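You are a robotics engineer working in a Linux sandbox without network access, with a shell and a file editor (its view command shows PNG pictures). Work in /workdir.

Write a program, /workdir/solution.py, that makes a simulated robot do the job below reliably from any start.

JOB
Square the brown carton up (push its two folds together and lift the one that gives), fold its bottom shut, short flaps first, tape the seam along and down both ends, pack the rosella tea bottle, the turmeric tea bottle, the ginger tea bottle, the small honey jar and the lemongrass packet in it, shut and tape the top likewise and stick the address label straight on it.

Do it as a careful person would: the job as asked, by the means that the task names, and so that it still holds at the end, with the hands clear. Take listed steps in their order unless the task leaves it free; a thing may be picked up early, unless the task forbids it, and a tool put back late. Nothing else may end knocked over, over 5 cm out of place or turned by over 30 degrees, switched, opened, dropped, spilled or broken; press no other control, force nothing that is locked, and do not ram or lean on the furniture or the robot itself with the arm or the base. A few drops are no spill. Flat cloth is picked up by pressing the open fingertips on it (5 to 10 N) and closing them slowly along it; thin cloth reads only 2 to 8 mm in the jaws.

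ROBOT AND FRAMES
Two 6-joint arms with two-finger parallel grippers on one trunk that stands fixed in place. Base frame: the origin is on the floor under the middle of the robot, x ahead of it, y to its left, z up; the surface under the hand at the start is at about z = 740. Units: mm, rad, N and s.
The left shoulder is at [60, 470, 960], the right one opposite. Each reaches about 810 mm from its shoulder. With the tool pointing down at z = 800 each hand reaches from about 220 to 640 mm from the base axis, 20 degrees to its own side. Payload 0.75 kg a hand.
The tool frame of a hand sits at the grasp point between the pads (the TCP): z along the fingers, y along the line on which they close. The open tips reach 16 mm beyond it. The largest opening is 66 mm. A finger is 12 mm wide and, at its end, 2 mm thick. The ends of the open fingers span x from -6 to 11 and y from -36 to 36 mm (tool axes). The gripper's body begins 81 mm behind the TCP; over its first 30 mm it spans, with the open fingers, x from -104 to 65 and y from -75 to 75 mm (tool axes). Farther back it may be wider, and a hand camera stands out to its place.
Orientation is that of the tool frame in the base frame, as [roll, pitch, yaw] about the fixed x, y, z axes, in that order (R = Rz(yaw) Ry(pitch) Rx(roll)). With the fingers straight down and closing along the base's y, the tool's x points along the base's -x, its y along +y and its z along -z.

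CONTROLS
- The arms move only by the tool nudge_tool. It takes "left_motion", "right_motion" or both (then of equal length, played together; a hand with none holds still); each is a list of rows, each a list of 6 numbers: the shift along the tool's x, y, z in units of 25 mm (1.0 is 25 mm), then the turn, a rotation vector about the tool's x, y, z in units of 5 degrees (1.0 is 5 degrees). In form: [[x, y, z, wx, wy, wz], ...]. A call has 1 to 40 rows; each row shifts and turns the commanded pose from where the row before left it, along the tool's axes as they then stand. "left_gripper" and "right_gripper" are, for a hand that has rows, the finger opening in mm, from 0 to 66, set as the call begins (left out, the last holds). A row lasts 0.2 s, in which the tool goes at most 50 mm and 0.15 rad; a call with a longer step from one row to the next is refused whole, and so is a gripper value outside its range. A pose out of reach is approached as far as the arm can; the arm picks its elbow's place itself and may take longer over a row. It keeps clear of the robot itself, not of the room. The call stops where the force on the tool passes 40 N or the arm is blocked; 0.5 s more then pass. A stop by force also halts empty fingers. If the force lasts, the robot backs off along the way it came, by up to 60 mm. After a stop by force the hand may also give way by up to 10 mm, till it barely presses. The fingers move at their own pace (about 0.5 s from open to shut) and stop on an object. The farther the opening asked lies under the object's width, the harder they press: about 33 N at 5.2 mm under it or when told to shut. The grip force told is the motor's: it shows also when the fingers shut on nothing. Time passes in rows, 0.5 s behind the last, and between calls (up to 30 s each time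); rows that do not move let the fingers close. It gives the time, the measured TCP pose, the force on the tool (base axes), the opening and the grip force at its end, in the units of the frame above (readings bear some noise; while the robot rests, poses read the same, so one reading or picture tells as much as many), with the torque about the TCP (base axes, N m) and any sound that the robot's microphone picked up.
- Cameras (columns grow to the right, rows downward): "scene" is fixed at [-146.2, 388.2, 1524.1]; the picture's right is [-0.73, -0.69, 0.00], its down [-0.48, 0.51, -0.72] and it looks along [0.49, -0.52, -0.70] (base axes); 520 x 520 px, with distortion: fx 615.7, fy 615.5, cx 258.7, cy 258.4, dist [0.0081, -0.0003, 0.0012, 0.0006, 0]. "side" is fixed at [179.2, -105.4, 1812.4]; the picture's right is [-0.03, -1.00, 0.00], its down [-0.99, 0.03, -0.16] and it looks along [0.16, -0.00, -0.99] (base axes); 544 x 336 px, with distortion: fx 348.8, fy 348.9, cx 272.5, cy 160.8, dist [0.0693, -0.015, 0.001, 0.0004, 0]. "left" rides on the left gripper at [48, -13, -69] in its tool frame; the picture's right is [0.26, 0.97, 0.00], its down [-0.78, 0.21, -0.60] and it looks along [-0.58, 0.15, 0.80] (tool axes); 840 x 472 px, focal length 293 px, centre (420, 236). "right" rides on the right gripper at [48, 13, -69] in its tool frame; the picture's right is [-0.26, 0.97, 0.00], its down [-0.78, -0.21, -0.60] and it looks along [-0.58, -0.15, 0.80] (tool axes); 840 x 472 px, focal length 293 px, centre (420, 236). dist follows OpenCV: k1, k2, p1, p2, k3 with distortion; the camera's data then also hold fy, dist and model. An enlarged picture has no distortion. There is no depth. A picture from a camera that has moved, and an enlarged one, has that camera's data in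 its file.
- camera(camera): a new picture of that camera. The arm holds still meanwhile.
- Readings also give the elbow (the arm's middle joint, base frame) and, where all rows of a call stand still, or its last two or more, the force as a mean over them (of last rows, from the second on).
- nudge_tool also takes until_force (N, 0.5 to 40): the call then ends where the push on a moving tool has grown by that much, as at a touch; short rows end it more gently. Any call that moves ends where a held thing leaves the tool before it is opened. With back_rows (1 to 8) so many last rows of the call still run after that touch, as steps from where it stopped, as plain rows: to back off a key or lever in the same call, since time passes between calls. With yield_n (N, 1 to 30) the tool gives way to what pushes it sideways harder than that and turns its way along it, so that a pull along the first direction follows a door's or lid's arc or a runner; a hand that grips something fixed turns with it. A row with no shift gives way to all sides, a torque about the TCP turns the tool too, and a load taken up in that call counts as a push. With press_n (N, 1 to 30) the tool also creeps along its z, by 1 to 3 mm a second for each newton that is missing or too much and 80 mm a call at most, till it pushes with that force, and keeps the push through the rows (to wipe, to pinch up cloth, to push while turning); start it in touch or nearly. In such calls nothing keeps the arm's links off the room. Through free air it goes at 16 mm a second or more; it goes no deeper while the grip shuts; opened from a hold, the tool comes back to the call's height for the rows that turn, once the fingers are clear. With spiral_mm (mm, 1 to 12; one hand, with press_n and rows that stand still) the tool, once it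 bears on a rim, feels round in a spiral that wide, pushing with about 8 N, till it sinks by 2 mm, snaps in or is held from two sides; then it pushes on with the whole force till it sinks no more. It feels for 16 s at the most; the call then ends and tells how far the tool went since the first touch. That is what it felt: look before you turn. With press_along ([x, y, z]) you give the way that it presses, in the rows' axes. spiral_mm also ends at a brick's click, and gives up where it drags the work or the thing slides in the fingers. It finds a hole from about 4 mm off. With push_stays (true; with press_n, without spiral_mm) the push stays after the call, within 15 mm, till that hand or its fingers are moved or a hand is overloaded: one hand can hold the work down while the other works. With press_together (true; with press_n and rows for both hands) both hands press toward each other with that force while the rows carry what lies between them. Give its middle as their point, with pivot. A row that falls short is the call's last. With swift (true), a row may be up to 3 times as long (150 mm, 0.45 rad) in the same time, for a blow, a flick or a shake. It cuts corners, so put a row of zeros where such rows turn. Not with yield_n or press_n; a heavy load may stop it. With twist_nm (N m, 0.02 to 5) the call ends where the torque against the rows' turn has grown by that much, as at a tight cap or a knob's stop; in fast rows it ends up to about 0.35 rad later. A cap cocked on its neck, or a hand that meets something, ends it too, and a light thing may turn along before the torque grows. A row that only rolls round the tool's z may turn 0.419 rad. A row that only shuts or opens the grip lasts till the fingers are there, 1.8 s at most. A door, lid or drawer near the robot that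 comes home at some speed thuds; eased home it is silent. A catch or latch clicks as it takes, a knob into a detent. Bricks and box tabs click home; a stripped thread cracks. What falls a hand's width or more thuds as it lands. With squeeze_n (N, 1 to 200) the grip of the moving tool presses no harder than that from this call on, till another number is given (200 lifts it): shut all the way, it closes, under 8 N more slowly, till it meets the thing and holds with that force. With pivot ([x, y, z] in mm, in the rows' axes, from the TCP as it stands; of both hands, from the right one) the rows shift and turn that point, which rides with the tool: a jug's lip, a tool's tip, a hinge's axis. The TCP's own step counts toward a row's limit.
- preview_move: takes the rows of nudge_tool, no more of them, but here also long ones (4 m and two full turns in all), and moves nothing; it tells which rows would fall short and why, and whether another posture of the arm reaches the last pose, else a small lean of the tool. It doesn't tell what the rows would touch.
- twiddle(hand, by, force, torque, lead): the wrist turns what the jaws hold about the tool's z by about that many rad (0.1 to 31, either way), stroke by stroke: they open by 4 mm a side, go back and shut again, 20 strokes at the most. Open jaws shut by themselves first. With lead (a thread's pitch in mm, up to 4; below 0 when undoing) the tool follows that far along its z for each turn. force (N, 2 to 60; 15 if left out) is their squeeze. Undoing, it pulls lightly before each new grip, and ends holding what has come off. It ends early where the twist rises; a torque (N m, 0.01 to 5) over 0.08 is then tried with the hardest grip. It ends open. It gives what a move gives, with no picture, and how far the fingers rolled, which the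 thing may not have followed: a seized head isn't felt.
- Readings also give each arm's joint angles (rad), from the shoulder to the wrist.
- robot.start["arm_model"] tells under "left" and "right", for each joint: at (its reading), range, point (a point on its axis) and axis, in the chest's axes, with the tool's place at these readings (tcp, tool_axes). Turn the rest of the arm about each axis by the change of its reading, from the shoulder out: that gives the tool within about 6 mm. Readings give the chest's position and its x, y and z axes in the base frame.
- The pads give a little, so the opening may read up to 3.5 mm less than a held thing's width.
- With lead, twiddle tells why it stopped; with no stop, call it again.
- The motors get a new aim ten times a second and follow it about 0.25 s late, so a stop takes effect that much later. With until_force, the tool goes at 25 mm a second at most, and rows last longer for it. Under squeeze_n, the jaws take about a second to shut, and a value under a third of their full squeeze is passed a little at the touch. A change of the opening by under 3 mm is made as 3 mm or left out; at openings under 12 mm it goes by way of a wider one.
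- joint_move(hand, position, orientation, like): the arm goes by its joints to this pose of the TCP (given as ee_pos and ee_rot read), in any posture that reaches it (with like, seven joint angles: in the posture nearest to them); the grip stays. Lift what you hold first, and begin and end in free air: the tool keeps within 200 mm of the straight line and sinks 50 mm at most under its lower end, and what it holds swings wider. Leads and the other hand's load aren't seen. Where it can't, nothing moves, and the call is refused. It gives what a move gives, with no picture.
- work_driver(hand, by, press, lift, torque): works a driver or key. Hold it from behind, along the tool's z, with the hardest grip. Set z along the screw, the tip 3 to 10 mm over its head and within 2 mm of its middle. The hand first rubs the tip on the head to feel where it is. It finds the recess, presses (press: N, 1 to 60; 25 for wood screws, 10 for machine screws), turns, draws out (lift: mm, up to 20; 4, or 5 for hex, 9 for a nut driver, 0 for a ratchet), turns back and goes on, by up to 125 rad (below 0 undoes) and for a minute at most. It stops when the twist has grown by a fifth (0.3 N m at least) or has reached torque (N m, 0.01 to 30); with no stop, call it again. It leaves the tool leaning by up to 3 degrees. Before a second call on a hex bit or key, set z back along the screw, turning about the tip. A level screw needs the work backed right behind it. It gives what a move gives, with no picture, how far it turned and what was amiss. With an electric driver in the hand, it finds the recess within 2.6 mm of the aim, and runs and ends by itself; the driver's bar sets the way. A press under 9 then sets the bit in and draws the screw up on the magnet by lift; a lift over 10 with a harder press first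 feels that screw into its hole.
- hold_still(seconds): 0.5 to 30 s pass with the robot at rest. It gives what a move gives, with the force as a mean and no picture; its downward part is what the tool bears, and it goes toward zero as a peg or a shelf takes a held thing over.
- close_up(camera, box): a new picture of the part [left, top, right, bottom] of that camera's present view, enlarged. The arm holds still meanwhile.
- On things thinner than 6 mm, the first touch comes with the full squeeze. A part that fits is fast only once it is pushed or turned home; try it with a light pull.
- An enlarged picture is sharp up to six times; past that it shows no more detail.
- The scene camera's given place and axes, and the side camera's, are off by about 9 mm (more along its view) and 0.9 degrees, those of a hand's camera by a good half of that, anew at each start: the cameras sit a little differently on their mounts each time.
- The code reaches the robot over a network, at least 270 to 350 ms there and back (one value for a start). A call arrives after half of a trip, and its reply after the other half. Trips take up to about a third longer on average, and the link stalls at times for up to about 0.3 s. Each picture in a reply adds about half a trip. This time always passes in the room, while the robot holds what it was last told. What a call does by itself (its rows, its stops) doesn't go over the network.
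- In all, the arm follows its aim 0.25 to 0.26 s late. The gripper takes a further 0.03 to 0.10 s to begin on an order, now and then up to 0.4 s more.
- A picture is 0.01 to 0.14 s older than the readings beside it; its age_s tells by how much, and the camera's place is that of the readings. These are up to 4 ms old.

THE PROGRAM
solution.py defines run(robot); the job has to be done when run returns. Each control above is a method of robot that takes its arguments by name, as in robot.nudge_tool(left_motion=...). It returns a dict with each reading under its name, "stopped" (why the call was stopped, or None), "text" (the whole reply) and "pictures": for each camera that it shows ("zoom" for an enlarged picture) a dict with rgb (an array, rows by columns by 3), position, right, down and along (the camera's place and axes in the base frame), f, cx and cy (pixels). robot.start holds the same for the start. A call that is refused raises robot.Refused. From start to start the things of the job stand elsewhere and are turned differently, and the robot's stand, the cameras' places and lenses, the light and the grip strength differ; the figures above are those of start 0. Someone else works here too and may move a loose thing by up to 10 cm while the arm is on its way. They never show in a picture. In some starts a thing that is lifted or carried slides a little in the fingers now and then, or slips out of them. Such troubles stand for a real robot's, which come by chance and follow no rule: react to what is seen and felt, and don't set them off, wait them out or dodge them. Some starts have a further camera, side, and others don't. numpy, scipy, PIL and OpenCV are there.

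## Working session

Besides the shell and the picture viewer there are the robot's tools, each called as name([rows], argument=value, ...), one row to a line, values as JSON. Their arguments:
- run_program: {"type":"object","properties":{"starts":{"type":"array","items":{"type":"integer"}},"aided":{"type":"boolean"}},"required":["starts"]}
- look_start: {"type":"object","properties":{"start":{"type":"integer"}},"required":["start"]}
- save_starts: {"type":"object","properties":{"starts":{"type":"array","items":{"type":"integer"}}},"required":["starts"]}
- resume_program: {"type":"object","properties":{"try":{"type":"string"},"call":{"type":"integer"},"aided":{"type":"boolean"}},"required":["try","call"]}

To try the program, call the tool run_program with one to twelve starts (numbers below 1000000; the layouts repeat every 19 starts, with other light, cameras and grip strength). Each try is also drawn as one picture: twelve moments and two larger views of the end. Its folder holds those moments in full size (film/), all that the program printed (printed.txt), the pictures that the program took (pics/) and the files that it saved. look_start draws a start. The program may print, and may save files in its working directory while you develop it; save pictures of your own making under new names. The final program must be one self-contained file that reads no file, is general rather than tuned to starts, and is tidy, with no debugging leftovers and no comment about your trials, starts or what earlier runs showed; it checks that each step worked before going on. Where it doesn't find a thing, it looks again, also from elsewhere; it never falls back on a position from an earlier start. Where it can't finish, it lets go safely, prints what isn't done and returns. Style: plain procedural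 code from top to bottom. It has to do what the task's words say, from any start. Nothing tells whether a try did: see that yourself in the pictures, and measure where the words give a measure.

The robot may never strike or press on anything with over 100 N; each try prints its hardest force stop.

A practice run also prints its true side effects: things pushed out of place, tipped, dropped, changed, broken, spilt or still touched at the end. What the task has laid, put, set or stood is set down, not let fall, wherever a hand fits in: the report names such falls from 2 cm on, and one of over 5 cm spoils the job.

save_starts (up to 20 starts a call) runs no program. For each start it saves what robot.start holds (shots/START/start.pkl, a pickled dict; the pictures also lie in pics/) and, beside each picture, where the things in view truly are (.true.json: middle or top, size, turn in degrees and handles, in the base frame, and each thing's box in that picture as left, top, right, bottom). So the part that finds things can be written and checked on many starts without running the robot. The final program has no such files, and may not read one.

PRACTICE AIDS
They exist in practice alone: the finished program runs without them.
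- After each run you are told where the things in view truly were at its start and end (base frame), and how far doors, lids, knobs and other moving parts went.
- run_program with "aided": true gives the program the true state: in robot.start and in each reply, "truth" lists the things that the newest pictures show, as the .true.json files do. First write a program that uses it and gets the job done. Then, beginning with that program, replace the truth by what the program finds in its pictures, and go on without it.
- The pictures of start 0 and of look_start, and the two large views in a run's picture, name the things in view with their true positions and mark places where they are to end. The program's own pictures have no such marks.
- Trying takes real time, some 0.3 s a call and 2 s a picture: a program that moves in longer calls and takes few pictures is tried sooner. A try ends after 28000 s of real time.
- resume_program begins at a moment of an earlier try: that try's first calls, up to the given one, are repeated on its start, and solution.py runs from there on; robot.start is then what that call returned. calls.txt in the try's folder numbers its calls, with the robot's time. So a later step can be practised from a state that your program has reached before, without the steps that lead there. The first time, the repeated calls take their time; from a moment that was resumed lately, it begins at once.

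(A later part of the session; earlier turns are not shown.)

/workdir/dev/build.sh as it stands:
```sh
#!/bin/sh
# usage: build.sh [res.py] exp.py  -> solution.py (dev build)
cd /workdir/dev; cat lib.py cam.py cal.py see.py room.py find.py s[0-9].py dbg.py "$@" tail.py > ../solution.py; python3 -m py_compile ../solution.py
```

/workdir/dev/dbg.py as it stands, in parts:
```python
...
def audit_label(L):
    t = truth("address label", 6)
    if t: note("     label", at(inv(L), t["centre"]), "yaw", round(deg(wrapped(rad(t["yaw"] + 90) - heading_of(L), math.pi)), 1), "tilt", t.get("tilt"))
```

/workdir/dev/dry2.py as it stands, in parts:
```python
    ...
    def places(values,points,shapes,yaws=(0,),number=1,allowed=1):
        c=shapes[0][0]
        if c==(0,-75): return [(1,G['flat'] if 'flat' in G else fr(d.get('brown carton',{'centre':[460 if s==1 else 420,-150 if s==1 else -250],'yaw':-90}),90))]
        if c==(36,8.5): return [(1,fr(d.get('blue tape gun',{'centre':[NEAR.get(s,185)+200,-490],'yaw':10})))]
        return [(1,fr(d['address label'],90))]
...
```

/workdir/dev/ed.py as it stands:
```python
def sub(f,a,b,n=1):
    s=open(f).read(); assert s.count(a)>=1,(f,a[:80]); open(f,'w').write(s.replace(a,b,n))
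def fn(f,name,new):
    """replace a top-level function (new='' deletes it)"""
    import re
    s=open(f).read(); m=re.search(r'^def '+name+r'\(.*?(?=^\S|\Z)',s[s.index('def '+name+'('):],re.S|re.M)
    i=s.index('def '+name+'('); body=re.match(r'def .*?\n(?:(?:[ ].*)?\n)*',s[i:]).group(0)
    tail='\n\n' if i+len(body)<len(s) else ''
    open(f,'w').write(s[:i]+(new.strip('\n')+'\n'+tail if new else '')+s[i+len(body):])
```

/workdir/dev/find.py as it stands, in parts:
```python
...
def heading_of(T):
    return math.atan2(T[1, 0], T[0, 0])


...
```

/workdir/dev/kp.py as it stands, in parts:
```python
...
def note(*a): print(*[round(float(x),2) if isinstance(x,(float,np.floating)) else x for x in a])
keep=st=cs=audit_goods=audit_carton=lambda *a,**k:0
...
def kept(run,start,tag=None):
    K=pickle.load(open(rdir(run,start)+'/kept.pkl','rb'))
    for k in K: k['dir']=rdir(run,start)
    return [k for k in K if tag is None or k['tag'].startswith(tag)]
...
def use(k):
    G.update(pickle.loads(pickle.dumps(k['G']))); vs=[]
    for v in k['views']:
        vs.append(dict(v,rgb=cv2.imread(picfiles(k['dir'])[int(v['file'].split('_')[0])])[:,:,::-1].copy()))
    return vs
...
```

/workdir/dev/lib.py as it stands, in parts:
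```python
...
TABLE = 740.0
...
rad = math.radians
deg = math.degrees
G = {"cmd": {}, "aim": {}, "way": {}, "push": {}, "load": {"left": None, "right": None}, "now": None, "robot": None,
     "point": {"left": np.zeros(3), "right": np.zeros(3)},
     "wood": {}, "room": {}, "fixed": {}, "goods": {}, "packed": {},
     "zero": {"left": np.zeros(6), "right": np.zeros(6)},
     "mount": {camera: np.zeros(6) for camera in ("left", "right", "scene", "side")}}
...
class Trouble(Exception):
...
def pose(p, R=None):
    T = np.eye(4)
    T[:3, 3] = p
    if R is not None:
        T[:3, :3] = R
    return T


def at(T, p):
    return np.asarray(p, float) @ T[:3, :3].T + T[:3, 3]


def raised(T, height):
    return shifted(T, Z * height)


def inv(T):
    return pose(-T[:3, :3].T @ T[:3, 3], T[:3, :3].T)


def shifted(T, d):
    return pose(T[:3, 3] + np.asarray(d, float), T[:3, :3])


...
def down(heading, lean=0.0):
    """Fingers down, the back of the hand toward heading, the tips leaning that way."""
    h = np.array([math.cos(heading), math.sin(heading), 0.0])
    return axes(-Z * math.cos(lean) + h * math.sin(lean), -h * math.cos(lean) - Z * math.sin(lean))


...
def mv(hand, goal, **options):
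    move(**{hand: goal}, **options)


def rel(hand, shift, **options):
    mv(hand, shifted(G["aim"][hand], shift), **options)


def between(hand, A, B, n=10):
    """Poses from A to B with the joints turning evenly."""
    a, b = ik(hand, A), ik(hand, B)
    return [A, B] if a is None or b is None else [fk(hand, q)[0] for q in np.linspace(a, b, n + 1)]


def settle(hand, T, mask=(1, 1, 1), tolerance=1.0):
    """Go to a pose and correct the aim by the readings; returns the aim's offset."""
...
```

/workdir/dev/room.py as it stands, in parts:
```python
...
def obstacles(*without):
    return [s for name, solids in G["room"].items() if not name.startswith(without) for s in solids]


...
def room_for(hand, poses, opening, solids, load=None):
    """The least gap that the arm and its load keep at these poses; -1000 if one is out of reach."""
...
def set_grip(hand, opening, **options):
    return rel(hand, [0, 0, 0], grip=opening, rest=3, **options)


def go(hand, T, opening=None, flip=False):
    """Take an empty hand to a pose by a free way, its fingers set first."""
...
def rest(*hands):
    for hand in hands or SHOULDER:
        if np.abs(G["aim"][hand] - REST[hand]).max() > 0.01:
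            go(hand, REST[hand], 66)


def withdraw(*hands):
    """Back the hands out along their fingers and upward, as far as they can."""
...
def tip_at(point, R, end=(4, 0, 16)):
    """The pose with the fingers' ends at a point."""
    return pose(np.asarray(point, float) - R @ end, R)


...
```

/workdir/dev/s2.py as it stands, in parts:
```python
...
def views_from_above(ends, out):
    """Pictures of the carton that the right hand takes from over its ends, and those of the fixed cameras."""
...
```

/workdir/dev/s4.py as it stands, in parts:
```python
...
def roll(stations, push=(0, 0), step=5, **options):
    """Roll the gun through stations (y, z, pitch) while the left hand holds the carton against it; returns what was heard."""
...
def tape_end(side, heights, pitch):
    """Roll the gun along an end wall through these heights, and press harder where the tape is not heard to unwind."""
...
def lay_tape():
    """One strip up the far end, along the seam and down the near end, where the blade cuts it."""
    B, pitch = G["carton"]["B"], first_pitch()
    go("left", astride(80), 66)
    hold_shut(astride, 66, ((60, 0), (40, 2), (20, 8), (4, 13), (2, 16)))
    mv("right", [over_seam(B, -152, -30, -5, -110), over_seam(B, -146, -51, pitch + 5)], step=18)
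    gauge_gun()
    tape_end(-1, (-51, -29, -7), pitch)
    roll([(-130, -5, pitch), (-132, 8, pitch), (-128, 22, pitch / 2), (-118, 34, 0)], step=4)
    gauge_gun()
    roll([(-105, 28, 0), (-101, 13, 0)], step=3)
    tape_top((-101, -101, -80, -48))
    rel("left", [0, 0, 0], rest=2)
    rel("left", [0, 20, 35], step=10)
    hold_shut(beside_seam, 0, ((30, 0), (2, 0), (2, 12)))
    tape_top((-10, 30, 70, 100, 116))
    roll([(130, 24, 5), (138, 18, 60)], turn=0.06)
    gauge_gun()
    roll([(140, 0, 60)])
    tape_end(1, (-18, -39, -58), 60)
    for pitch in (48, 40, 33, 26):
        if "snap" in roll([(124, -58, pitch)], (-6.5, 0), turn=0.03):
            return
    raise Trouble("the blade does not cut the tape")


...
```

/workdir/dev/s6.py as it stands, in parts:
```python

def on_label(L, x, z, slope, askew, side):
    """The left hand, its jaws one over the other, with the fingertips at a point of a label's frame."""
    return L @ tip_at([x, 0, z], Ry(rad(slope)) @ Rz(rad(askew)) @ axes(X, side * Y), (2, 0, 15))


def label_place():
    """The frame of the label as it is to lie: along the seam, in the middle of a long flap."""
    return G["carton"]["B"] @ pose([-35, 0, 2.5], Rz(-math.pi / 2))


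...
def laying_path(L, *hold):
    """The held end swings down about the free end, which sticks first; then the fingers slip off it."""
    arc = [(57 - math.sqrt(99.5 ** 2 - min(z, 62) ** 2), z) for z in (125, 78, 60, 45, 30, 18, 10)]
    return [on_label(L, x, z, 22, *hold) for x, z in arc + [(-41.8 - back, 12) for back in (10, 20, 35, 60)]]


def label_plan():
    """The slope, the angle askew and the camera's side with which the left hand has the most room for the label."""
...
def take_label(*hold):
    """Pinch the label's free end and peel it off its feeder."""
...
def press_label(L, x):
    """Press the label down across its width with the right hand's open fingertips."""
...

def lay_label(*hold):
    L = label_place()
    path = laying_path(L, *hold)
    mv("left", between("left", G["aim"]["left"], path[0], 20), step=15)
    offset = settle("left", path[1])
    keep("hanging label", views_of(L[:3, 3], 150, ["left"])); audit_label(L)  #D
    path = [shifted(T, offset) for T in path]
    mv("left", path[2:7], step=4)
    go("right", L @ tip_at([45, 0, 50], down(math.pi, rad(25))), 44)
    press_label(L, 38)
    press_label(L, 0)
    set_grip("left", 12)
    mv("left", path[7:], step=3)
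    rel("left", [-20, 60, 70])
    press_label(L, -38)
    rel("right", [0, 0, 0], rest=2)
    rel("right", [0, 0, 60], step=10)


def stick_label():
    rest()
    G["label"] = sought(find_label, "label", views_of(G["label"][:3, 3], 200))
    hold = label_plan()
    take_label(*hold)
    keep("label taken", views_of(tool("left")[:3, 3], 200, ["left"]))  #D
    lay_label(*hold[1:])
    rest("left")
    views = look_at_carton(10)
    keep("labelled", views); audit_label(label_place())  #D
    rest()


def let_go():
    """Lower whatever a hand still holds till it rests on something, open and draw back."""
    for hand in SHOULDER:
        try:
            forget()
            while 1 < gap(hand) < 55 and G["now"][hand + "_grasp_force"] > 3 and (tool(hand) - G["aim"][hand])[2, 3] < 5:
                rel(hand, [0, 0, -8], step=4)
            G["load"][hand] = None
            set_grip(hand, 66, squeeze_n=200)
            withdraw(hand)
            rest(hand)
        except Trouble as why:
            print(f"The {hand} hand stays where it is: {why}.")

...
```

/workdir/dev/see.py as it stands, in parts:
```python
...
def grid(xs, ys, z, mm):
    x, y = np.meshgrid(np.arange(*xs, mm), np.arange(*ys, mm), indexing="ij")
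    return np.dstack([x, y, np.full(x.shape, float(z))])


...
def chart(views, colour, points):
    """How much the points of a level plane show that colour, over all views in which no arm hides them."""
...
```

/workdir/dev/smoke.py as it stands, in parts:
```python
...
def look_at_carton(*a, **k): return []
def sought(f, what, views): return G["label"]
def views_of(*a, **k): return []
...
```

```bash
cd /workdir/dev; python3 - <<'E'
from ed import *
sub('s4.py','tape_end(1, (-18, -39, -58), 60)','tape_end(1, (-15, -33, -53), 60)')
sub('s4.py','roll([(124, -58, pitch)], (-6.5, 0), turn=0.03)','roll([(124, -53, pitch)], (-6.5, 0), turn=0.03)')
s=open('s6.py').read()
s=s.replace('''

def on_label(''','''

HANGING = ((-95, -19, 19, 95), (-69, 1.5, 32, 90), (95, 66, 43, -6))
LYING = ((-95, 95), (-95, 95), (0, 0))


def on_label(''',1)
open('s6.py','w').write(s)
fn('s6.py','lay_label','''def label_offset(views, shape):
    """How the label is shifted and turned from its place, or None if it is not seen there.

    Its shape is given by lengths along it, with how far ahead and how high each lies."""
    flat = grid((-95, 95), (-75, 75), 0, 1.5)
    ahead, height = (np.interp(flat[..., 0], shape[0], values) for values in shape[1:])
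    white = chart(views, "white", at(label_place(), np.dstack([ahead, flat[..., 1], height])))
    score, T = places(white, flat, [((0, 0), (57, 38), 0)], np.radians(np.arange(-25, 26)))[0]
    note("label seen", round(score, 2), T[:2, 3], round(deg(heading_of(T))))  #D
    return raised(T, -TABLE) if score > 0.4 else None


def bring_label(*hold):
    """Hold the label over its place; returns the path that lays it straight, or None if the jaws are empty."""
    L = label_place()
    path = laying_path(L, *hold)
    mv("left", between("left", G["aim"]["left"], path[0], 20), step=15)
    offset = settle("left", path[1])
    views = views_from_above((-1,), 135)
    keep("hanging label", views); audit_label(L)  #D
    T = label_offset(views, HANGING)
    if T is None:
        return None
    straight = laying_path(L @ inv(shifted(T, -X * T[0, 3])), *hold)
    if (abs(T[1, 3]) > 4 or abs(heading_of(T)) > rad(2.5)) and room_for("left", straight, 0, obstacles("table", "label")) > -20:
        path = straight
    return [shifted(P, offset) for P in path]


def lay_label(path):
    L = label_place()
    mv("left", path[1:7], step=4)
    go("right", L @ tip_at([45, 0, 50], down(math.pi, rad(25))), 44)
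    press_label(L, 38)
    press_label(L, 0)
    set_grip("left", 12)
    mv("left", path[7:], step=3)
    rel("left", [-20, 60, 70])
    press_label(L, -38)
    rel("right", [0, 0, 0], rest=2)
    rel("right", [0, 0, 60], step=10)
''')
fn('s6.py','stick_label','''def stick_label():
    for _ in range(4):
        rest()
        G["label"] = sought(find_label, "label", views_of(G["label"][:3, 3], 200))
        hold = label_plan()
        try:
            take_label(*hold)
        except Trouble as why:
            note("TROUBLE", why)  #D
            set_grip("left", 24)
            withdraw("left")
            continue
        path = bring_label(*hold[1:])
        if path:
            break
    else:
        raise Trouble("the label does not come off its feeder")
    lay_label(path)
    rest("left")
    views = look_at_carton(10)
    keep("labelled", views); audit_label(label_place())  #D
    rest()
    T = label_offset(views, LYING)
    if T is None or abs(heading_of(T)) > rad(8):
        raise Trouble("the label does not lie straight on the carton")
''')
E
cat > /tmp/w.py <<'E'
exec(open('/workdir/dev/kp.py').read())
vs=use(kept(78,3,'hanging label')[0]); label_offset(vs[:2],HANGING); label_offset(vs[1:2],HANGING)
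vs=use(kept(78,3,'labelled')[0]); label_offset(vs,LYING); label_offset(vs[:2],LYING); label_offset(vs[2:3],LYING)
vs=use(kept(78,3,'carton')[0]); label_offset(vs,LYING); label_offset(vs,HANGING)
E
python3 /tmp/w.py; cat s5.py
```

```text
label seen 0.82 [4. 0.] 0
label seen 0.82 [4. 0.] 0
label seen 0.81 [ 2.5 -3. ] -1
label seen 0.73 [ 2.5 -1.5] -1
label seen 0.96 [ 5.5 -7.5] 0
label seen 0.0 [94.  73.5] 25
label seen 0.02 [ 8.5 72. ] 24


# Where a good goes in the rim's frame (x, y, floor), and the hand's headings, lean and tilt there (degrees).
BERTHS = {
    "jar": (31, -47, -130.5, (-30, -45), 27, 0),
    "packet": (26, 49, -128, (0,), 20, 12),
    "bottle 1": (49, 0, -134, (0, -15, 15), 18, 0),
    "bottle 2": (0, 0, -134, (-30, -45, -15), 6, 0),
    "bottle 3": (-49, 0, -134, (180, 165, 195), 18, 0),
}


def roll_pose(C, turn, back=0):
    """The right hand's open fingertips astride the axis about which the carton is turned over."""
    angle = -rad(turn + 40)
    return C @ tip_at([-78.5 - back, 0, 0], Rx(angle) @ Ry(rad(12) * math.cos(angle)) @ axes(X, Z), (2, 0, 15))


def clamp(stations, back=0, squeeze=8, **options):
    """Take both hands, with the carton between them, through stations (frame on its axis, turn)."""
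    push = stations[-1][0][:3, 0] * squeeze
    move([pivot_pose(C, back) for C, _ in stations], [roll_pose(C, turn, back) for C, turn in stations], push={"left": -push, "right": push}, **options)
    width = (at(tool("left"), (2, 0, 15)) - at(tool("right"), (2, 0, 15))) @ stations[-1][0][:3, 0]
    st(f"clamp {stations[-1][1]} width {width:.0f}"); spy()  #D
    if squeeze and not 145 < width < 172:
        raise Trouble("the carton is not between the hands")


def roll_over():
    """Lift the carton between both hands, roll it half round and set it on its bottom at the work place."""
    C, high, low = raised(G["carton"]["B"], -92), raised(G["work"], 185), raised(G["work"], 96)
    go("right", raised(roll_pose(C, 0, 18), 80), 66, True)
    go("left", raised(pivot_pose(C, 40), 100), 0)
    clamp([(C, 0)], 14, 0, step=15)
    clamp([(C, 0)], 1, 0, step=6)
    clamp([(C, 0)], rest=4)
    clamp([(raised(C, 30), 0), (high, 0)], step=12)
    for turn in (0, 60, 120):
        clamp([(high, turn + more) for more in range(10, 61, 10)], turn=0.08)
    clamp([(raised(low, 18), 180)], step=15)
    clamp([(low, 180)], step=5)
    clamp([(low, 180)], 0, 0, rest=3)
    clamp([(low, 180)], 20, 0, step=8)
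    clamp([(raised(low, 180), 180)], 35, 0)


def turn_over():
    for _ in range(3):
        try:
            roll_over()
            place_carton(B=raised(G["work"], STILTS))
        except Trouble as why:
            note("TROUBLE", why)  #D
            withdraw(*SIDES)
        rest("left")
        before = dict(G["carton"])
        if tape_shares(views_from_above((1, -1), 85))[0] < 0.4:
            place_carton(B=raised(before["B"], UPRIGHT - STILTS), shear=-before["shear"], flaps=[0, 0, 0, 0], depth=UPRIGHT)
            return look_at_carton(20, 20)
        look_at_carton(25)
    raise Trouble("the carton does not turn over")


def berth_for(name):
    """The frame in the carton, near its berth, in which a good and the hand that sets it down have the most room."""
    x, y, floor, headings, lean, tilt = BERTHS[name]
    B, good, best = G["carton"]["B"], kind_of(name), (-2000, None)
    solids, D = obstacles(name, "table", "inside"), pose([0, 0, good["height"] - 6], down(0, rad(lean)))
    body = np.array([(0, 0, z, good["radius"]) for z in (25, 45, 65)]) if name.startswith("bottle") else None
    later = [solid(B @ pose(BERTHS[n][:3]), (0, 0), (0, 0), (0, 90), 20) for n in G["goods"] if n != name]
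    for heading in headings:
        for dx, dy, _ in grid((-6, 7), (-12, 13), 0, 2).reshape(-1, 3) if body is not None else [(0, 0, 0)]:
            S = B @ pose([x + dx, y + dy, floor], Rx(rad(tilt)) @ Rz(rad(heading)))
            room = 9 if body is None else distance(carried(S, body), solids + later) - 0.3 * abs(dx) - 0.1 * abs(dy)
            if room > best[0]:
                hand = room_for("right", [raised(S @ D, h) for h in (0, 30, 60, 90)], good["width"] + 10, solids)
                best = max(best, (min(room, hand), S), key=lambda b: b[0])
    note("berth", name, round(best[0], 1), at(inv(B), best[1][:3, 3]))  #D
    return best[1], D


def packing_plan(name, T, S, D):
    """The right hand's grip on a good that stands in frame T and its free way up and over the berth S; None if there is none."""
    solids, width, lean = obstacles(name, "table"), kind_of(name)["width"], BERTHS[name][4]
    top, load = G["carton"]["B"][2, 3] + 88, carried(inv(D), good_balls(name))
    over = raised(S @ D, top - S[2, 3])
    for P in grips("right", name, 6, (lean,), T)[:6]:
        for more in (0, 8, 16, 24):
            up = raised(P @ pose([0, 0, 0], Ry(rad(-more))), top - TABLE)
            path = between("right", raised(P, 60), up, 4) + between("right", up, over, 14)[1:]
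            if room_for("right", path, width, solids, load) > 6:
                return P, path
    return None


def hand_over_spots(name, S, D):
    """Free spots from which the right hand can pack a good, even if that comes to stand a little off."""
    middle, present = at(G["carton"]["B"], [190, 110, 0]), G["goods"][name][:3, 3]
    spots = free_spots(name, (215, 480), (-10, 140), lambda p: 0.5 * np.linalg.norm((p - middle)[:2]) + 30 * (np.linalg.norm(p - present) < 16), [])
    if name == "packet":
        spots = [pose(T[:3, 3], Rz(bearing("right", T[:3, 3]) + rad(turn))) for T in spots[::5] for turn in (0, 20, -20)]
    sure, tight = [], []
    for T in spots if name == "packet" else spots[::5]:
        if len(sure) < 40 and packing_plan(name, T, S, D):
            found = sure if all(packing_plan(name, shifted(T, d), S, D) for d in ([6, 9, 0], [-6, -6, 0])) else tight
            found += [pose(T[:3, 3], Rz(rad(turn)) @ T[:3, :3]) for turn in ((0, 180) if name == "packet" else (0, -45, 45, -90, 90))]
    return sure, tight


def rename(a, b):
    """Swap the names of two bottles."""
    A, B = G["goods"][a], G["goods"][b]
    stand_good(a, B)
    stand_good(b, A)


def pack_good(name):
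    """One step toward packing a good: it is put in, brought to the right hand, or what hinders that is stood aside."""
    S, D = berth_for(name)
    alike = [n for n in G["goods"] if n.split()[0] == name.split()[0]]
    rename(name, min(alike, key=lambda n: G["goods"][n][1, 3] - 1000 * bool(grips("left", n, 7) or grips("right", n, 6, (BERTHS[name][4],)))))
    plan = packing_plan(name, G["goods"][name], S, D)
    if plan:
        rest("left")
        P, path = plan
        G["goods"][name] = pose(G["goods"][name][:3, 3], P[:3, :3] @ D[:3, :3].T)
        note("pack", name, show_frame(G["goods"][name]))  #D
        inward = -0.3 * BERTHS[name][0] * G["carton"]["B"][:3, 0]
        carry("right", name, P, path, S, 66 if name == "packet" else kind_of(name)["width"] + 9, inward)
        stand_good(name, pose(S[:3, 3], Rz(heading_of(S))))
        G["packed"][name] = G["goods"].pop(name)
        if name in look_inside():
            print(f"The {name.split()[0]} was let go in the carton but is not seen standing there.")
        return
    rest("right")
    (sure, tight), first = hand_over_spots(name, S, D), first_to_move(name)
    spots = next((spots for spots in (sure, tight) if first == name and transfer_plan(name, spots)), None)
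    note("spots", len(sure), len(tight), spots is sure)  #D
    if first == name and not spots:
        first = min(G["goods"], key=lambda n: np.linalg.norm(G["goods"][n][:3, 3] - [300, 60, TABLE]) + 1000 * (n == name))
        first = first_to_move(first)
    elif first == name:
        return transfer(name, spots)
    transfer(first, free_spots(first, (200, 600), (190, 440), lambda p: -0.1 * np.linalg.norm(p - G["goods"][name][:3, 3]), []))


def look_inside():
    """Measure the carton and the goods in it; returns the names of those that are not seen where they were put."""
    before, unseen = G["carton"]["B"], []
    views, B = look_at_carton(10, out=60)[:2], G["carton"]["B"]
    for name, T in G["packed"].items():
        T, kind = B @ inv(before) @ T, name.split()[0]
        spots = spots_of(views, kind, *(T[:2, 3:] + [-70, 71]), 3, T[2, 3])
        score, seen = next(((s, S) for s, S in spots if np.linalg.norm((S - T)[:2, 3]) < 25), (0, T))
        seen = pose([*seen[:2, 3], T[2, 3]], seen[:3, :3])
        stand_good(name, pinned(views, kind, seen) if score > 0.33 else T)
        G["packed"][name] = G["goods"].pop(name)
        note("inside", name, round(score, 2), at(inv(B), G["packed"][name][:3, 3])[:2]); audit_packed(name, G["packed"][name])  #D
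        unseen += [name] * int(score < 0.17)
    return unseen


def pack():
    """Spread the long flaps and pack the goods, the low ones first."""
    for peak in (76, 84):
        if max(G["carton"]["flaps"][:2]) > -22:
            spread_flaps(peak)
            rest("left")
            look_at_carton(12, 25)
    for _ in range(25):
        if not G["goods"]:
            return
        look_for_goods()
        try:
            pack_good(min(G["goods"], key=list(BERTHS).index))
        except Trouble as why:
            note("TROUBLE", why)  #D
            withdraw(*[hand for hand in SIDES if tool(hand)[2, 3] < 960])
            look_inside()
    raise Trouble("the goods cannot all be packed")
```

```bash
cd /workdir/dev; cat dry2.py | head -80; cat dryx.py
```

```text
#!/usr/bin/env python3
"""dry2.py layouts...: kinematic dry run of ../solution.py, finders replaced by the truth"""
import sys,pickle,os,time,numpy as np
sys.path.insert(0,'/workdir/dev')
from lay import things
os.makedirs('/tmp/dry'+sys.argv[1],exist_ok=True); os.chdir('/tmp/dry'+sys.argv[1])
NEAR={1:280,7:240,10:260,11:230,13:270}
def one(s):
    M={}; exec(compile(open('/workdir/solution.py').read(),'solution.py','exec'),M); globals().update({k:v for k,v in M.items() if k not in('things','os','time','sys')})
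    d=things(s); s0=pickle.load(open(f'/workdir/shots/{s}/start.pkl','rb'))
    class R:
        class Refused(Exception): pass
        def __init__(s):
            s.now={k:v for k,v in s0.items() if k!='pictures'}; s.start=dict(s.now)
            s.T={h:pose(s.now[h+'_ee_pos'],Rot.from_euler('xyz',s.now[h+'_ee_rot']).as_matrix()) for h in SHOULDER}
            s.q={h:np.delete(np.array(s.now[h+'_joint angles']),2) for h in SHOULDER}
        def reply(s,dt):
            r=s.now=dict(s.now,stopped=None); r['time_s']+=dt
            for h in SHOULDER:
                T=fk(h,s.q[h])[0]; r[h+'_ee_pos']=list(T[:3,3]); r[h+'_ee_rot']=list(Rot.from_matrix(T[:3,:3]).as_euler('xyz')); r[h+'_joint angles']=list(np.insert(s.q[h],2,0))
            return r
        def nudge_tool(s,**k):
            for h in SHOULDER:
                for row in k.get(h+'_motion',[]):
                    n=len(k[h+'_motion']); row=np.array(row)
                    if np.linalg.norm(row[:3])>2 or np.linalg.norm(row[3:])*rad(5)>0.15: note('DRY: row too long',row)
                    s.T[h]=s.T[h]@pose(row[:3]*25,Rot.from_rotvec(row[3:]*rad(5)).as_matrix())
                    q=follow(h,[s.T[h]],s.q[h],0)
                    if q is None: note('DRY: unreachable',h,s.T[h][:3,3].round())
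                    else: s.q[h]=q[0]
                if h+'_gripper' in k:
                    g=k[h+'_gripper']
                    if g==0 and k.get('squeeze_n',200)>=20 and 'held' in s.__dict__ and s.held: g=s.held; s.held=None
                    elif g==0 and s.now[h+'_finger_gap'] not in (66,) and k.get('squeeze_n') in (3,6,12,200): g=min(s.now[h+'_finger_gap'],3) if k['squeeze_n']!=3 else s.now[h+'_finger_gap']
                    s.now[h+'_finger_gap']=g
            return s.reply(1+0.2*n)
        def joint_move(s,hand,position,orientation,like):
            s.T[hand]=pose(position,Rot.from_euler('xyz',orientation).as_matrix()); s.q[hand]=np.delete(like,2); return s.reply(3)
        def hold_still(s,seconds): return s.reply(seconds)
    r=R()
    M['lag']=lambda *a:np.zeros(6); M['give']=lambda *a:np.zeros(6)
    def calibrate():
        near=NEAR.get(s,185); G['table']={'near':near,'left':420,'far':max(600,d['address label']['centre'][0]+110)}; furnish(near,G['table']['far']); G['room']['unknown']=[]; rest(); return []
    M['calibrate']=calibrate; M['views_of']=lambda *a,**k:[]; M['picture']=lambda *a,**k:{}; M['close_view']=lambda *a,**k:{}; M['keep']=lambda *a:0
    M['fit_frame']=M['audit_goods']=M['audit_carton']=M['cs']=M['st']=lambda *a,**k:0
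    M['chart']=lambda views,c,p:np.zeros(p.shape[:2],np.float32); M['refined']=lambda v,T,*a,**k:(T,0.9)
    def fr(t,dy=0): return pose([*t['centre'][:2],TABLE],Rz(rad(t['yaw']+dy)))
    def places(values,points,shapes,yaws=(0,),number=1,allowed=1):
        c=shapes[0][0]
        if c==(0,-75): return [(1,G['flat'] if 'flat' in G else fr(d.get('brown carton',{'centre':[460 if s==1 else 420,-150 if s==1 else -250],'yaw':-90}),90))]
        if c==(36,8.5): return [(1,fr(d.get('blue tape gun',{'centre':[NEAR.get(s,185)+200,-490],'yaw':10})))]
        return [(1,fr(d['address label'],90))]
    M['places']=places
    def spots_of(views,kind,xs,ys,n):
        if n==1: r.held=GOODS[kind]['width']; return [(1,pose([np.mean(xs),np.mean(ys),TABLE],G['goods']['packet'][:3,:3] if kind=='packet' else np.eye(3)))]
        have=[T for k,T in G['goods'].items() if k.startswith(kind) and T is not None]
        return [(1,T) for T in have or [fr(t) for k,t in d.items() if k.endswith(kind)]]
    M['spots_of']=spots_of; M['fit_carton']=lambda *a:0.5
    if os.path.exists('/workdir/dev/dryx.py'): exec(open('/workdir/dev/dryx.py').read(),dict(globals(),M=M,r=r,d=d,s=s))
    t=time.time(); M['run'](r); print('##',s,'cpu %.0f'%(time.time()-t)); print(''.join(l for l in open('log.txt') if not l.startswith(('flat ','gun ','label ','bottle [','jar [','packet [','last look'))).replace('  ',' '),end='')
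for s in map(int,sys.argv[1:]): one(s)
for k in ('audit_gun','spy','audit_held','audit_packed','audit_label','audit_roller'): M[k]=lambda *a:0
M['KEPT'].append({})
M['fit']=lambda v,m,spans,*a,**k:(np.zeros(len(spans)),np.float32(0.6))
_g=M['grip_gun']
def gg(turn): r.held=22; _g(turn)
M['grip_gun']=gg
_p=M['places']
def pl(values,points,shapes,*a,**k):
    if shapes[0][0]==(-88,-17): return [(1,G['gun'])]
    if shapes[0][0]==(36,8.5) and 'gun' in G: return [(1,shifted(G['gun'],[0,0,-29]))]
    return _p(values,points,shapes,*a,**k)
M['places']=pl
_r=M['roll']
M['roll']=lambda *a,**k:(_r(*a,**k),'rip snap')[1]
M['tape_shares']=lambda v:[1,1,1] if G['step']!=5 else [0,0,0]
def sp(views,kind,xs,ys,n,floor=None,_s=M['spots_of']):
    if floor is not None: return [(1,pose([np.mean(xs),np.mean(ys),TABLE],G['packed']['packet'][:3,:3] if kind=='packet' else np.eye(3)))]
    return _s(views,kind,xs,ys,n)
M['spots_of']=sp
M['views_of']=lambda *a,**k:[{}]
M['note']=lambda *a,_n=M['note']: None if a and str(a[0]) in('roll','gauge','held','handle','inside','==','peak','plan','standing room','berth','pack') else _n(*a)
```

```bash
cd /workdir/dev; cat >> dryx.py <<'E'
M['label_offset']=lambda v,s: pose([0,0,0])
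E
./build.sh e0.py; (timeout 500 ./dry2.py 4 5 8 16 17 > /tmp/d1.txt 2>&1 &  timeout 500 ./dry2.py 0 1 2 6 13 > /tmp/d2.txt 2>&1; wait); cat /tmp/d1.txt /tmp/d2.txt | grep -E "##|TROUB|FAIL|CRASH|DRY|END|label plan|Error" | cut -c1-250
```

```text
## 4 cpu 26
END 724 1837
## 5 cpu 30
END 751 1904
## 8 cpu 28
END 754 1907
## 16 cpu 28
END 713 1808
## 17 cpu 25
END 711 1819
## 0 cpu 24
END 706 1786
## 1 cpu 27
END 733 1864
## 2 cpu 33
END 760 1918
## 6 cpu 25
END 711 1798
## 13 cpu 33
END 751 1908
```

run_program(starts=[0,1,2,4,5,7,8,12,13,14,16,17], aided=true)

```text
start 0: the program ran to its end; ended at 2030 s after 1103 calls; force stops 0; side effects: none; picture: runs/079_start0/film.png
truly, at the start (base frame, mm): brown carton middle [363.0, -175.0, 742.0], turned -90.0 degrees; rosella tea bottle middle [433.0, 181.0, 795.0], turned -143.0 degrees; brown carton inside top [303.0, -175.0, 818.0], turned -90.0 degrees; turmeric tea bottle middle [262.0, -6.0, 795.0], turned -8.0 degrees; ginger tea bottle middle [250.0, 204.0, 795.0], turned -158.0 degrees; small honey jar middle [338.0, 15.0, 772.0], turned -98.0 degrees; lemongrass packet middle [336.0, 215.0, 770.0], turned 102.0 degrees; address label middle [478.0, 75.0, 815.0], turned -90.0 degrees; label feeder middle [504.0, 75.0, 777.0], turned -90.0 degrees; brown carton left bottom flap middle [263.0, -140.0, 748.0], turned to 0.0 degrees (shut 90.0, open 0.0); brown carton left wall middle [363.0, -140.0, 748.0], turned to 2.0 degrees (shut 90.0, open 0.0); brown carton front bottom flap middle [259.0, -175.0, 742.0], turned to 0.0 degrees (shut 90.0, open 0.0); brown carton left top flap middle [463.0, -140.0, 748.0], turned to 0.0 degrees (shut 90.0, open 0.0); brown carton front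 top flap middle [467.0, -175.0, 742.0], turned to 0.0 degrees (shut 90.0, open 0.0); brown carton back wall middle [363.0, -325.0, 751.0], turned to 178.0 degrees (shut 90.0, open 0.0); brown carton back bottom flap middle [259.0, -325.0, 751.0], turned to 0.0 degrees (shut 90.0, open 0.0)
truly, at the end (base frame, mm): brown carton middle [313.0, -228.0, 807.0], turned 150.0 degrees; rosella tea bottle middle [355.0, -166.0, 799.0], turned -179.0 degrees; brown carton inside top [351.0, -161.0, 748.0], turned 150.0 degrees; turmeric tea bottle middle [379.0, -120.0, 799.0], turned -30.0 degrees; ginger tea bottle middle [325.0, -206.0, 799.0], turned 33.0 degrees; small honey jar middle [410.0, -157.0, 779.0], turned -160.0 degrees; lemongrass packet middle [325.0, -111.0, 777.0], turned -121.0 degrees; address label middle [335.0, -189.0, 875.0], turned -121.0 degrees; brown carton front top flap middle [332.0, -195.0, 873.0], turned to 90.2 degrees (shut 90.0, open 0.0); blue tape gun middle [370.0, -568.0, 769.0], turned 11.0 degrees; brown carton left top flap middle [414.0, -198.0, 869.0], turned to 89.9 degrees (shut 90.0, open 0.0); brown carton left wall middle [448.0, -216.0, 807.0], turned to 89.0 degrees (shut 90.0, open 0.0); brown carton back top flap middle [369.0, -126.0, 873.0], turned to 90.2 degrees (shut 90.0, open 0.0); brown carton right top flap middle [287.0, -123.0, 869.0], turned to 89.9 degrees (shut 90.0, open 0.0); brown carton left bottom flap middle [414.0, -198.0, 745.0], turned to 89.7 degrees (shut 90.0, open 0.0); brown carton front bottom flap middle [332.0, -195.0, 742.0], turned to 90.0 degrees (shut 90.0, open 0.0)
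truly, parts that move: brown carton left bottom flap turns from 90 (shut) to 0 (open) degrees: 0 at the start, 0 to 162.6 on the way, 89.7 at the end; brown carton left wall turns from 90 (shut) to 0 (open) degrees: 2 at the start, 2 to 135 on the way, 89 at the end; brown carton front bottom flap turns from 90 (shut) to 0 (open) degrees: 0 at the start, -3.9 to 90.4 on the way, 90 at the end; brown carton left top flap turns from 90 (shut) to 0 (open) degrees: 0 at the start, 0 to 138.3 on the way, 89.9 at the end; brown carton front top flap turns from 90 (shut) to 0 (open) degrees: 0 at the start, -69.5 to 90.3 on the way, 90.2 at the end; brown carton back wall turns from 90 (shut) to 0 (open) degrees: 178 at the start, 45 to 178 on the way, 91 at the end; brown carton back bottom flap turns from 90 (shut) to 0 (open) degrees: 0 at the start, -9.1 to 90.5 on the way, 90 at the end; brown carton back top flap turns from 90 (shut) to 0 (open) degrees: 0 at the start, -76 to 90.3 on the way, 90.2 at the end
The carton is packed, taped and labelled.

start 1: the program ran to its end; ended at 545 s after 270 calls; force stops 0; side effects: none; picture: runs/079_start1/film.png
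truly, at the start (base frame, mm): rosella tea bottle middle [373.0, 212.0, 795.0], turned 42.0 degrees; brown carton inside top [454.0, -147.0, 818.0], turned -90.0 degrees; turmeric tea bottle middle [348.0, 60.0, 795.0], turned -10.0 degrees; ginger tea bottle middle [414.0, 282.0, 795.0], turned 37.0 degrees; small honey jar middle [532.0, 16.0, 772.0], turned 161.0 degrees; lemongrass packet middle [429.0, 115.0, 770.0], turned 114.0 degrees; address label middle [578.0, 125.0, 815.0], turned -90.0 degrees; brown carton left bottom flap middle [414.0, -112.0, 748.0], turned to 0.0 degrees (shut 90.0, open 0.0); brown carton front bottom flap middle [410.0, -147.0, 742.0], turned to 0.0 degrees (shut 90.0, open 0.0); brown carton left wall middle [514.0, -111.0, 748.0], turned to 2.0 degrees (shut 90.0, open 0.0); brown carton back bottom flap middle [411.0, -297.0, 751.0], turned to 0.0 degrees (shut 90.0, open 0.0); brown carton right bottom flap middle [416.0, -332.0, 744.0], turned to -0.0 degrees (shut 90.0, open 0.0); label feeder middle [604.0, 125.0, 777.0], turned -90.0 degrees; brown carton back wall middle [515.0, -296.0, 751.0], turned to 178.0 degrees (shut 90.0, open 0.0); brown carton left top flap middle [614.0, -110.0, 748.0], turned to 0.0 degrees (shut 90.0, open 0.0); brown carton right wall middle [516.0, -332.0, 744.0], turned to 2.0 degrees (shut 90.0, open 0.0)
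truly, at the end (base frame, mm): brown carton middle [316.0, -237.0, 881.0], turned 3.0 degrees; rosella tea bottle middle [373.0, 212.0, 795.0], turned 42.0 degrees; brown carton inside top [312.0, -161.0, 941.0], turned 3.0 degrees; turmeric tea bottle middle [324.0, 105.0, 796.0], turned -10.0 degrees; ginger tea bottle middle [414.0, 282.0, 795.0], turned 37.0 degrees; small honey jar middle [532.0, 16.0, 772.0], turned 161.0 degrees; lemongrass packet middle [429.0, 115.0, 770.0], turned 114.0 degrees; address label middle [578.0, 125.0, 815.0], turned -90.0 degrees; brown carton right bottom flap middle [392.0, -156.0, 959.0], turned to 65.8 degrees (shut 90.0, open 0.0); brown carton right wall middle [427.0, -155.0, 881.0], turned to 87.4 degrees (shut 90.0, open 0.0); brown carton back bottom flap middle [315.0, -83.0, 985.0], turned to -1.3 degrees (shut 90.0, open 0.0); brown carton front bottom flap middle [316.0, -238.0, 985.0], turned to -1.3 degrees (shut 90.0, open 0.0); brown carton back wall middle [315.0, -84.0, 881.0], turned to 92.6 degrees (shut 90.0, open 0.0); brown carton left bottom flap middle [242.0, -166.0, 940.0], turned to 94.4 degrees (shut 90.0, open 0.0); brown carton right top flap middle [427.0, -156.0, 782.0], turned to -0.0 degrees (shut 90.0, open 0.0); brown carton left wall middle [204.0, -166.0, 881.0], turned to 87.4 degrees (shut 90.0, open 0.0)
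truly, parts that move: brown carton left bottom flap turns from 90 (shut) to 0 (open) degrees: 0 at the start, 0 to 147 on the way, 94.4 at the end; brown carton front bottom flap turns from 90 (shut) to 0 (open) degrees: 0 at the start, -9.9 to 0.1 on the way, -1.3 at the end; brown carton left wall turns from 90 (shut) to 0 (open) degrees: 2 at the start, 2 to 135 on the way, 87.4 at the end; brown carton back bottom flap turns from 90 (shut) to 0 (open) degrees: 0 at the start, -11.1 to 0.1 on the way, -1.3 at the end; brown carton right bottom flap turns from 90 (shut) to 0 (open) degrees: -0 at the start, -0 to 127.8 on the way, 65.8 at the end; brown carton back wall turns from 90 (shut) to 0 (open) degrees: 178 at the start, 45 to 178 on the way, 92.6 at the end; brown carton left top flap turns from 90 (shut) to 0 (open) degrees: 0 at the start, 0 to 0 on the way, 0 at the end; brown carton right wall turns from 90 (shut) to 0 (open) degrees: 2 at the start, 2 to 135 on the way, 87.4 at the end

start 2: the program ran to its end; ended at 2184 s after 1108 calls; force stops 0; side effects: none; picture: runs/079_start2/film.png
truly, at the start (base frame, mm): brown carton middle [413.0, -225.0, 742.0], turned -90.0 degrees; rosella tea bottle middle [325.0, 134.0, 795.0], turned -125.0 degrees; brown carton inside top [353.0, -225.0, 818.0], turned -90.0 degrees; turmeric tea bottle middle [366.0, -50.0, 795.0], turned 175.0 degrees; ginger tea bottle middle [323.0, 33.0, 795.0], turned -106.0 degrees; small honey jar middle [443.0, -49.0, 772.0], turned 48.0 degrees; lemongrass packet middle [414.0, 103.0, 770.0], turned -32.0 degrees; address label middle [528.0, 25.0, 815.0], turned -90.0 degrees; brown carton left bottom flap middle [313.0, -190.0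, 748.0], turned to 0.0 degrees (shut 90.0, open 0.0); brown carton front bottom flap middle [309.0, -225.0, 742.0], turned to 0.0 degrees (shut 90.0, open 0.0); brown carton left wall middle [413.0, -190.0, 748.0], turned to 2.0 degrees (shut 90.0, open 0.0); brown carton back bottom flap middle [309.0, -375.0, 751.0], turned to 0.0 degrees (shut 90.0, open 0.0); brown carton back wall middle [413.0, -375.0, 751.0], turned to 178.0 degrees (shut 90.0, open 0.0); brown carton left top flap middle [513.0, -190.0, 748.0], turned to 0.0 degrees (shut 90.0, open 0.0); brown carton right bottom flap middle [313.0, -410.0, 744.0], turned to -0.0 degrees (shut 90.0, open 0.0); brown carton front top flap middle [517.0, -225.0, 742.0], turned to 0.0 degrees (shut 90.0, open 0.0)
truly, at the end (base frame, mm): brown carton middle [321.0, -213.0, 807.0], turned 149.0 degrees; rosella tea bottle middle [386.0, -98.0, 799.0], turned -116.0 degrees; brown carton inside top [360.0, -147.0, 748.0], turned 149.0 degrees; turmeric tea bottle middle [364.0, -155.0, 799.0], turned 38.0 degrees; ginger tea bottle middle [328.0, -184.0, 799.0], turned 80.0 degrees; small honey jar middle [414.0, -151.0, 779.0], turned 74.0 degrees; lemongrass packet middle [334.0, -92.0, 777.0], turned 59.0 degrees; address label middle [343.0, -175.0, 875.0], turned -120.0 degrees; brown carton front top flap middle [340.0, -180.0, 873.0], turned to 90.2 degrees (shut 90.0, open 0.0); brown carton left top flap middle [421.0, -184.0, 869.0], turned to 90.0 degrees (shut 90.0, open 0.0); blue tape gun middle [409.0, -615.0, 769.0], turned 11.0 degrees; brown carton left wall middle [455.0, -203.0, 807.0], turned to 88.4 degrees (shut 90.0, open 0.0); brown carton back top flap middle [376.0, -111.0, 873.0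], turned to 90.3 degrees (shut 90.0, open 0.0); brown carton right top flap middle [296.0, -107.0, 868.0], turned to 91.4 degrees (shut 90.0, open 0.0); brown carton left bottom flap middle [421.0, -184.0, 745.0], turned to 89.7 degrees (shut 90.0, open 0.0); brown carton front bottom flap middle [340.0, -180.0, 742.0], turned to 90.0 degrees (shut 90.0, open 0.0)
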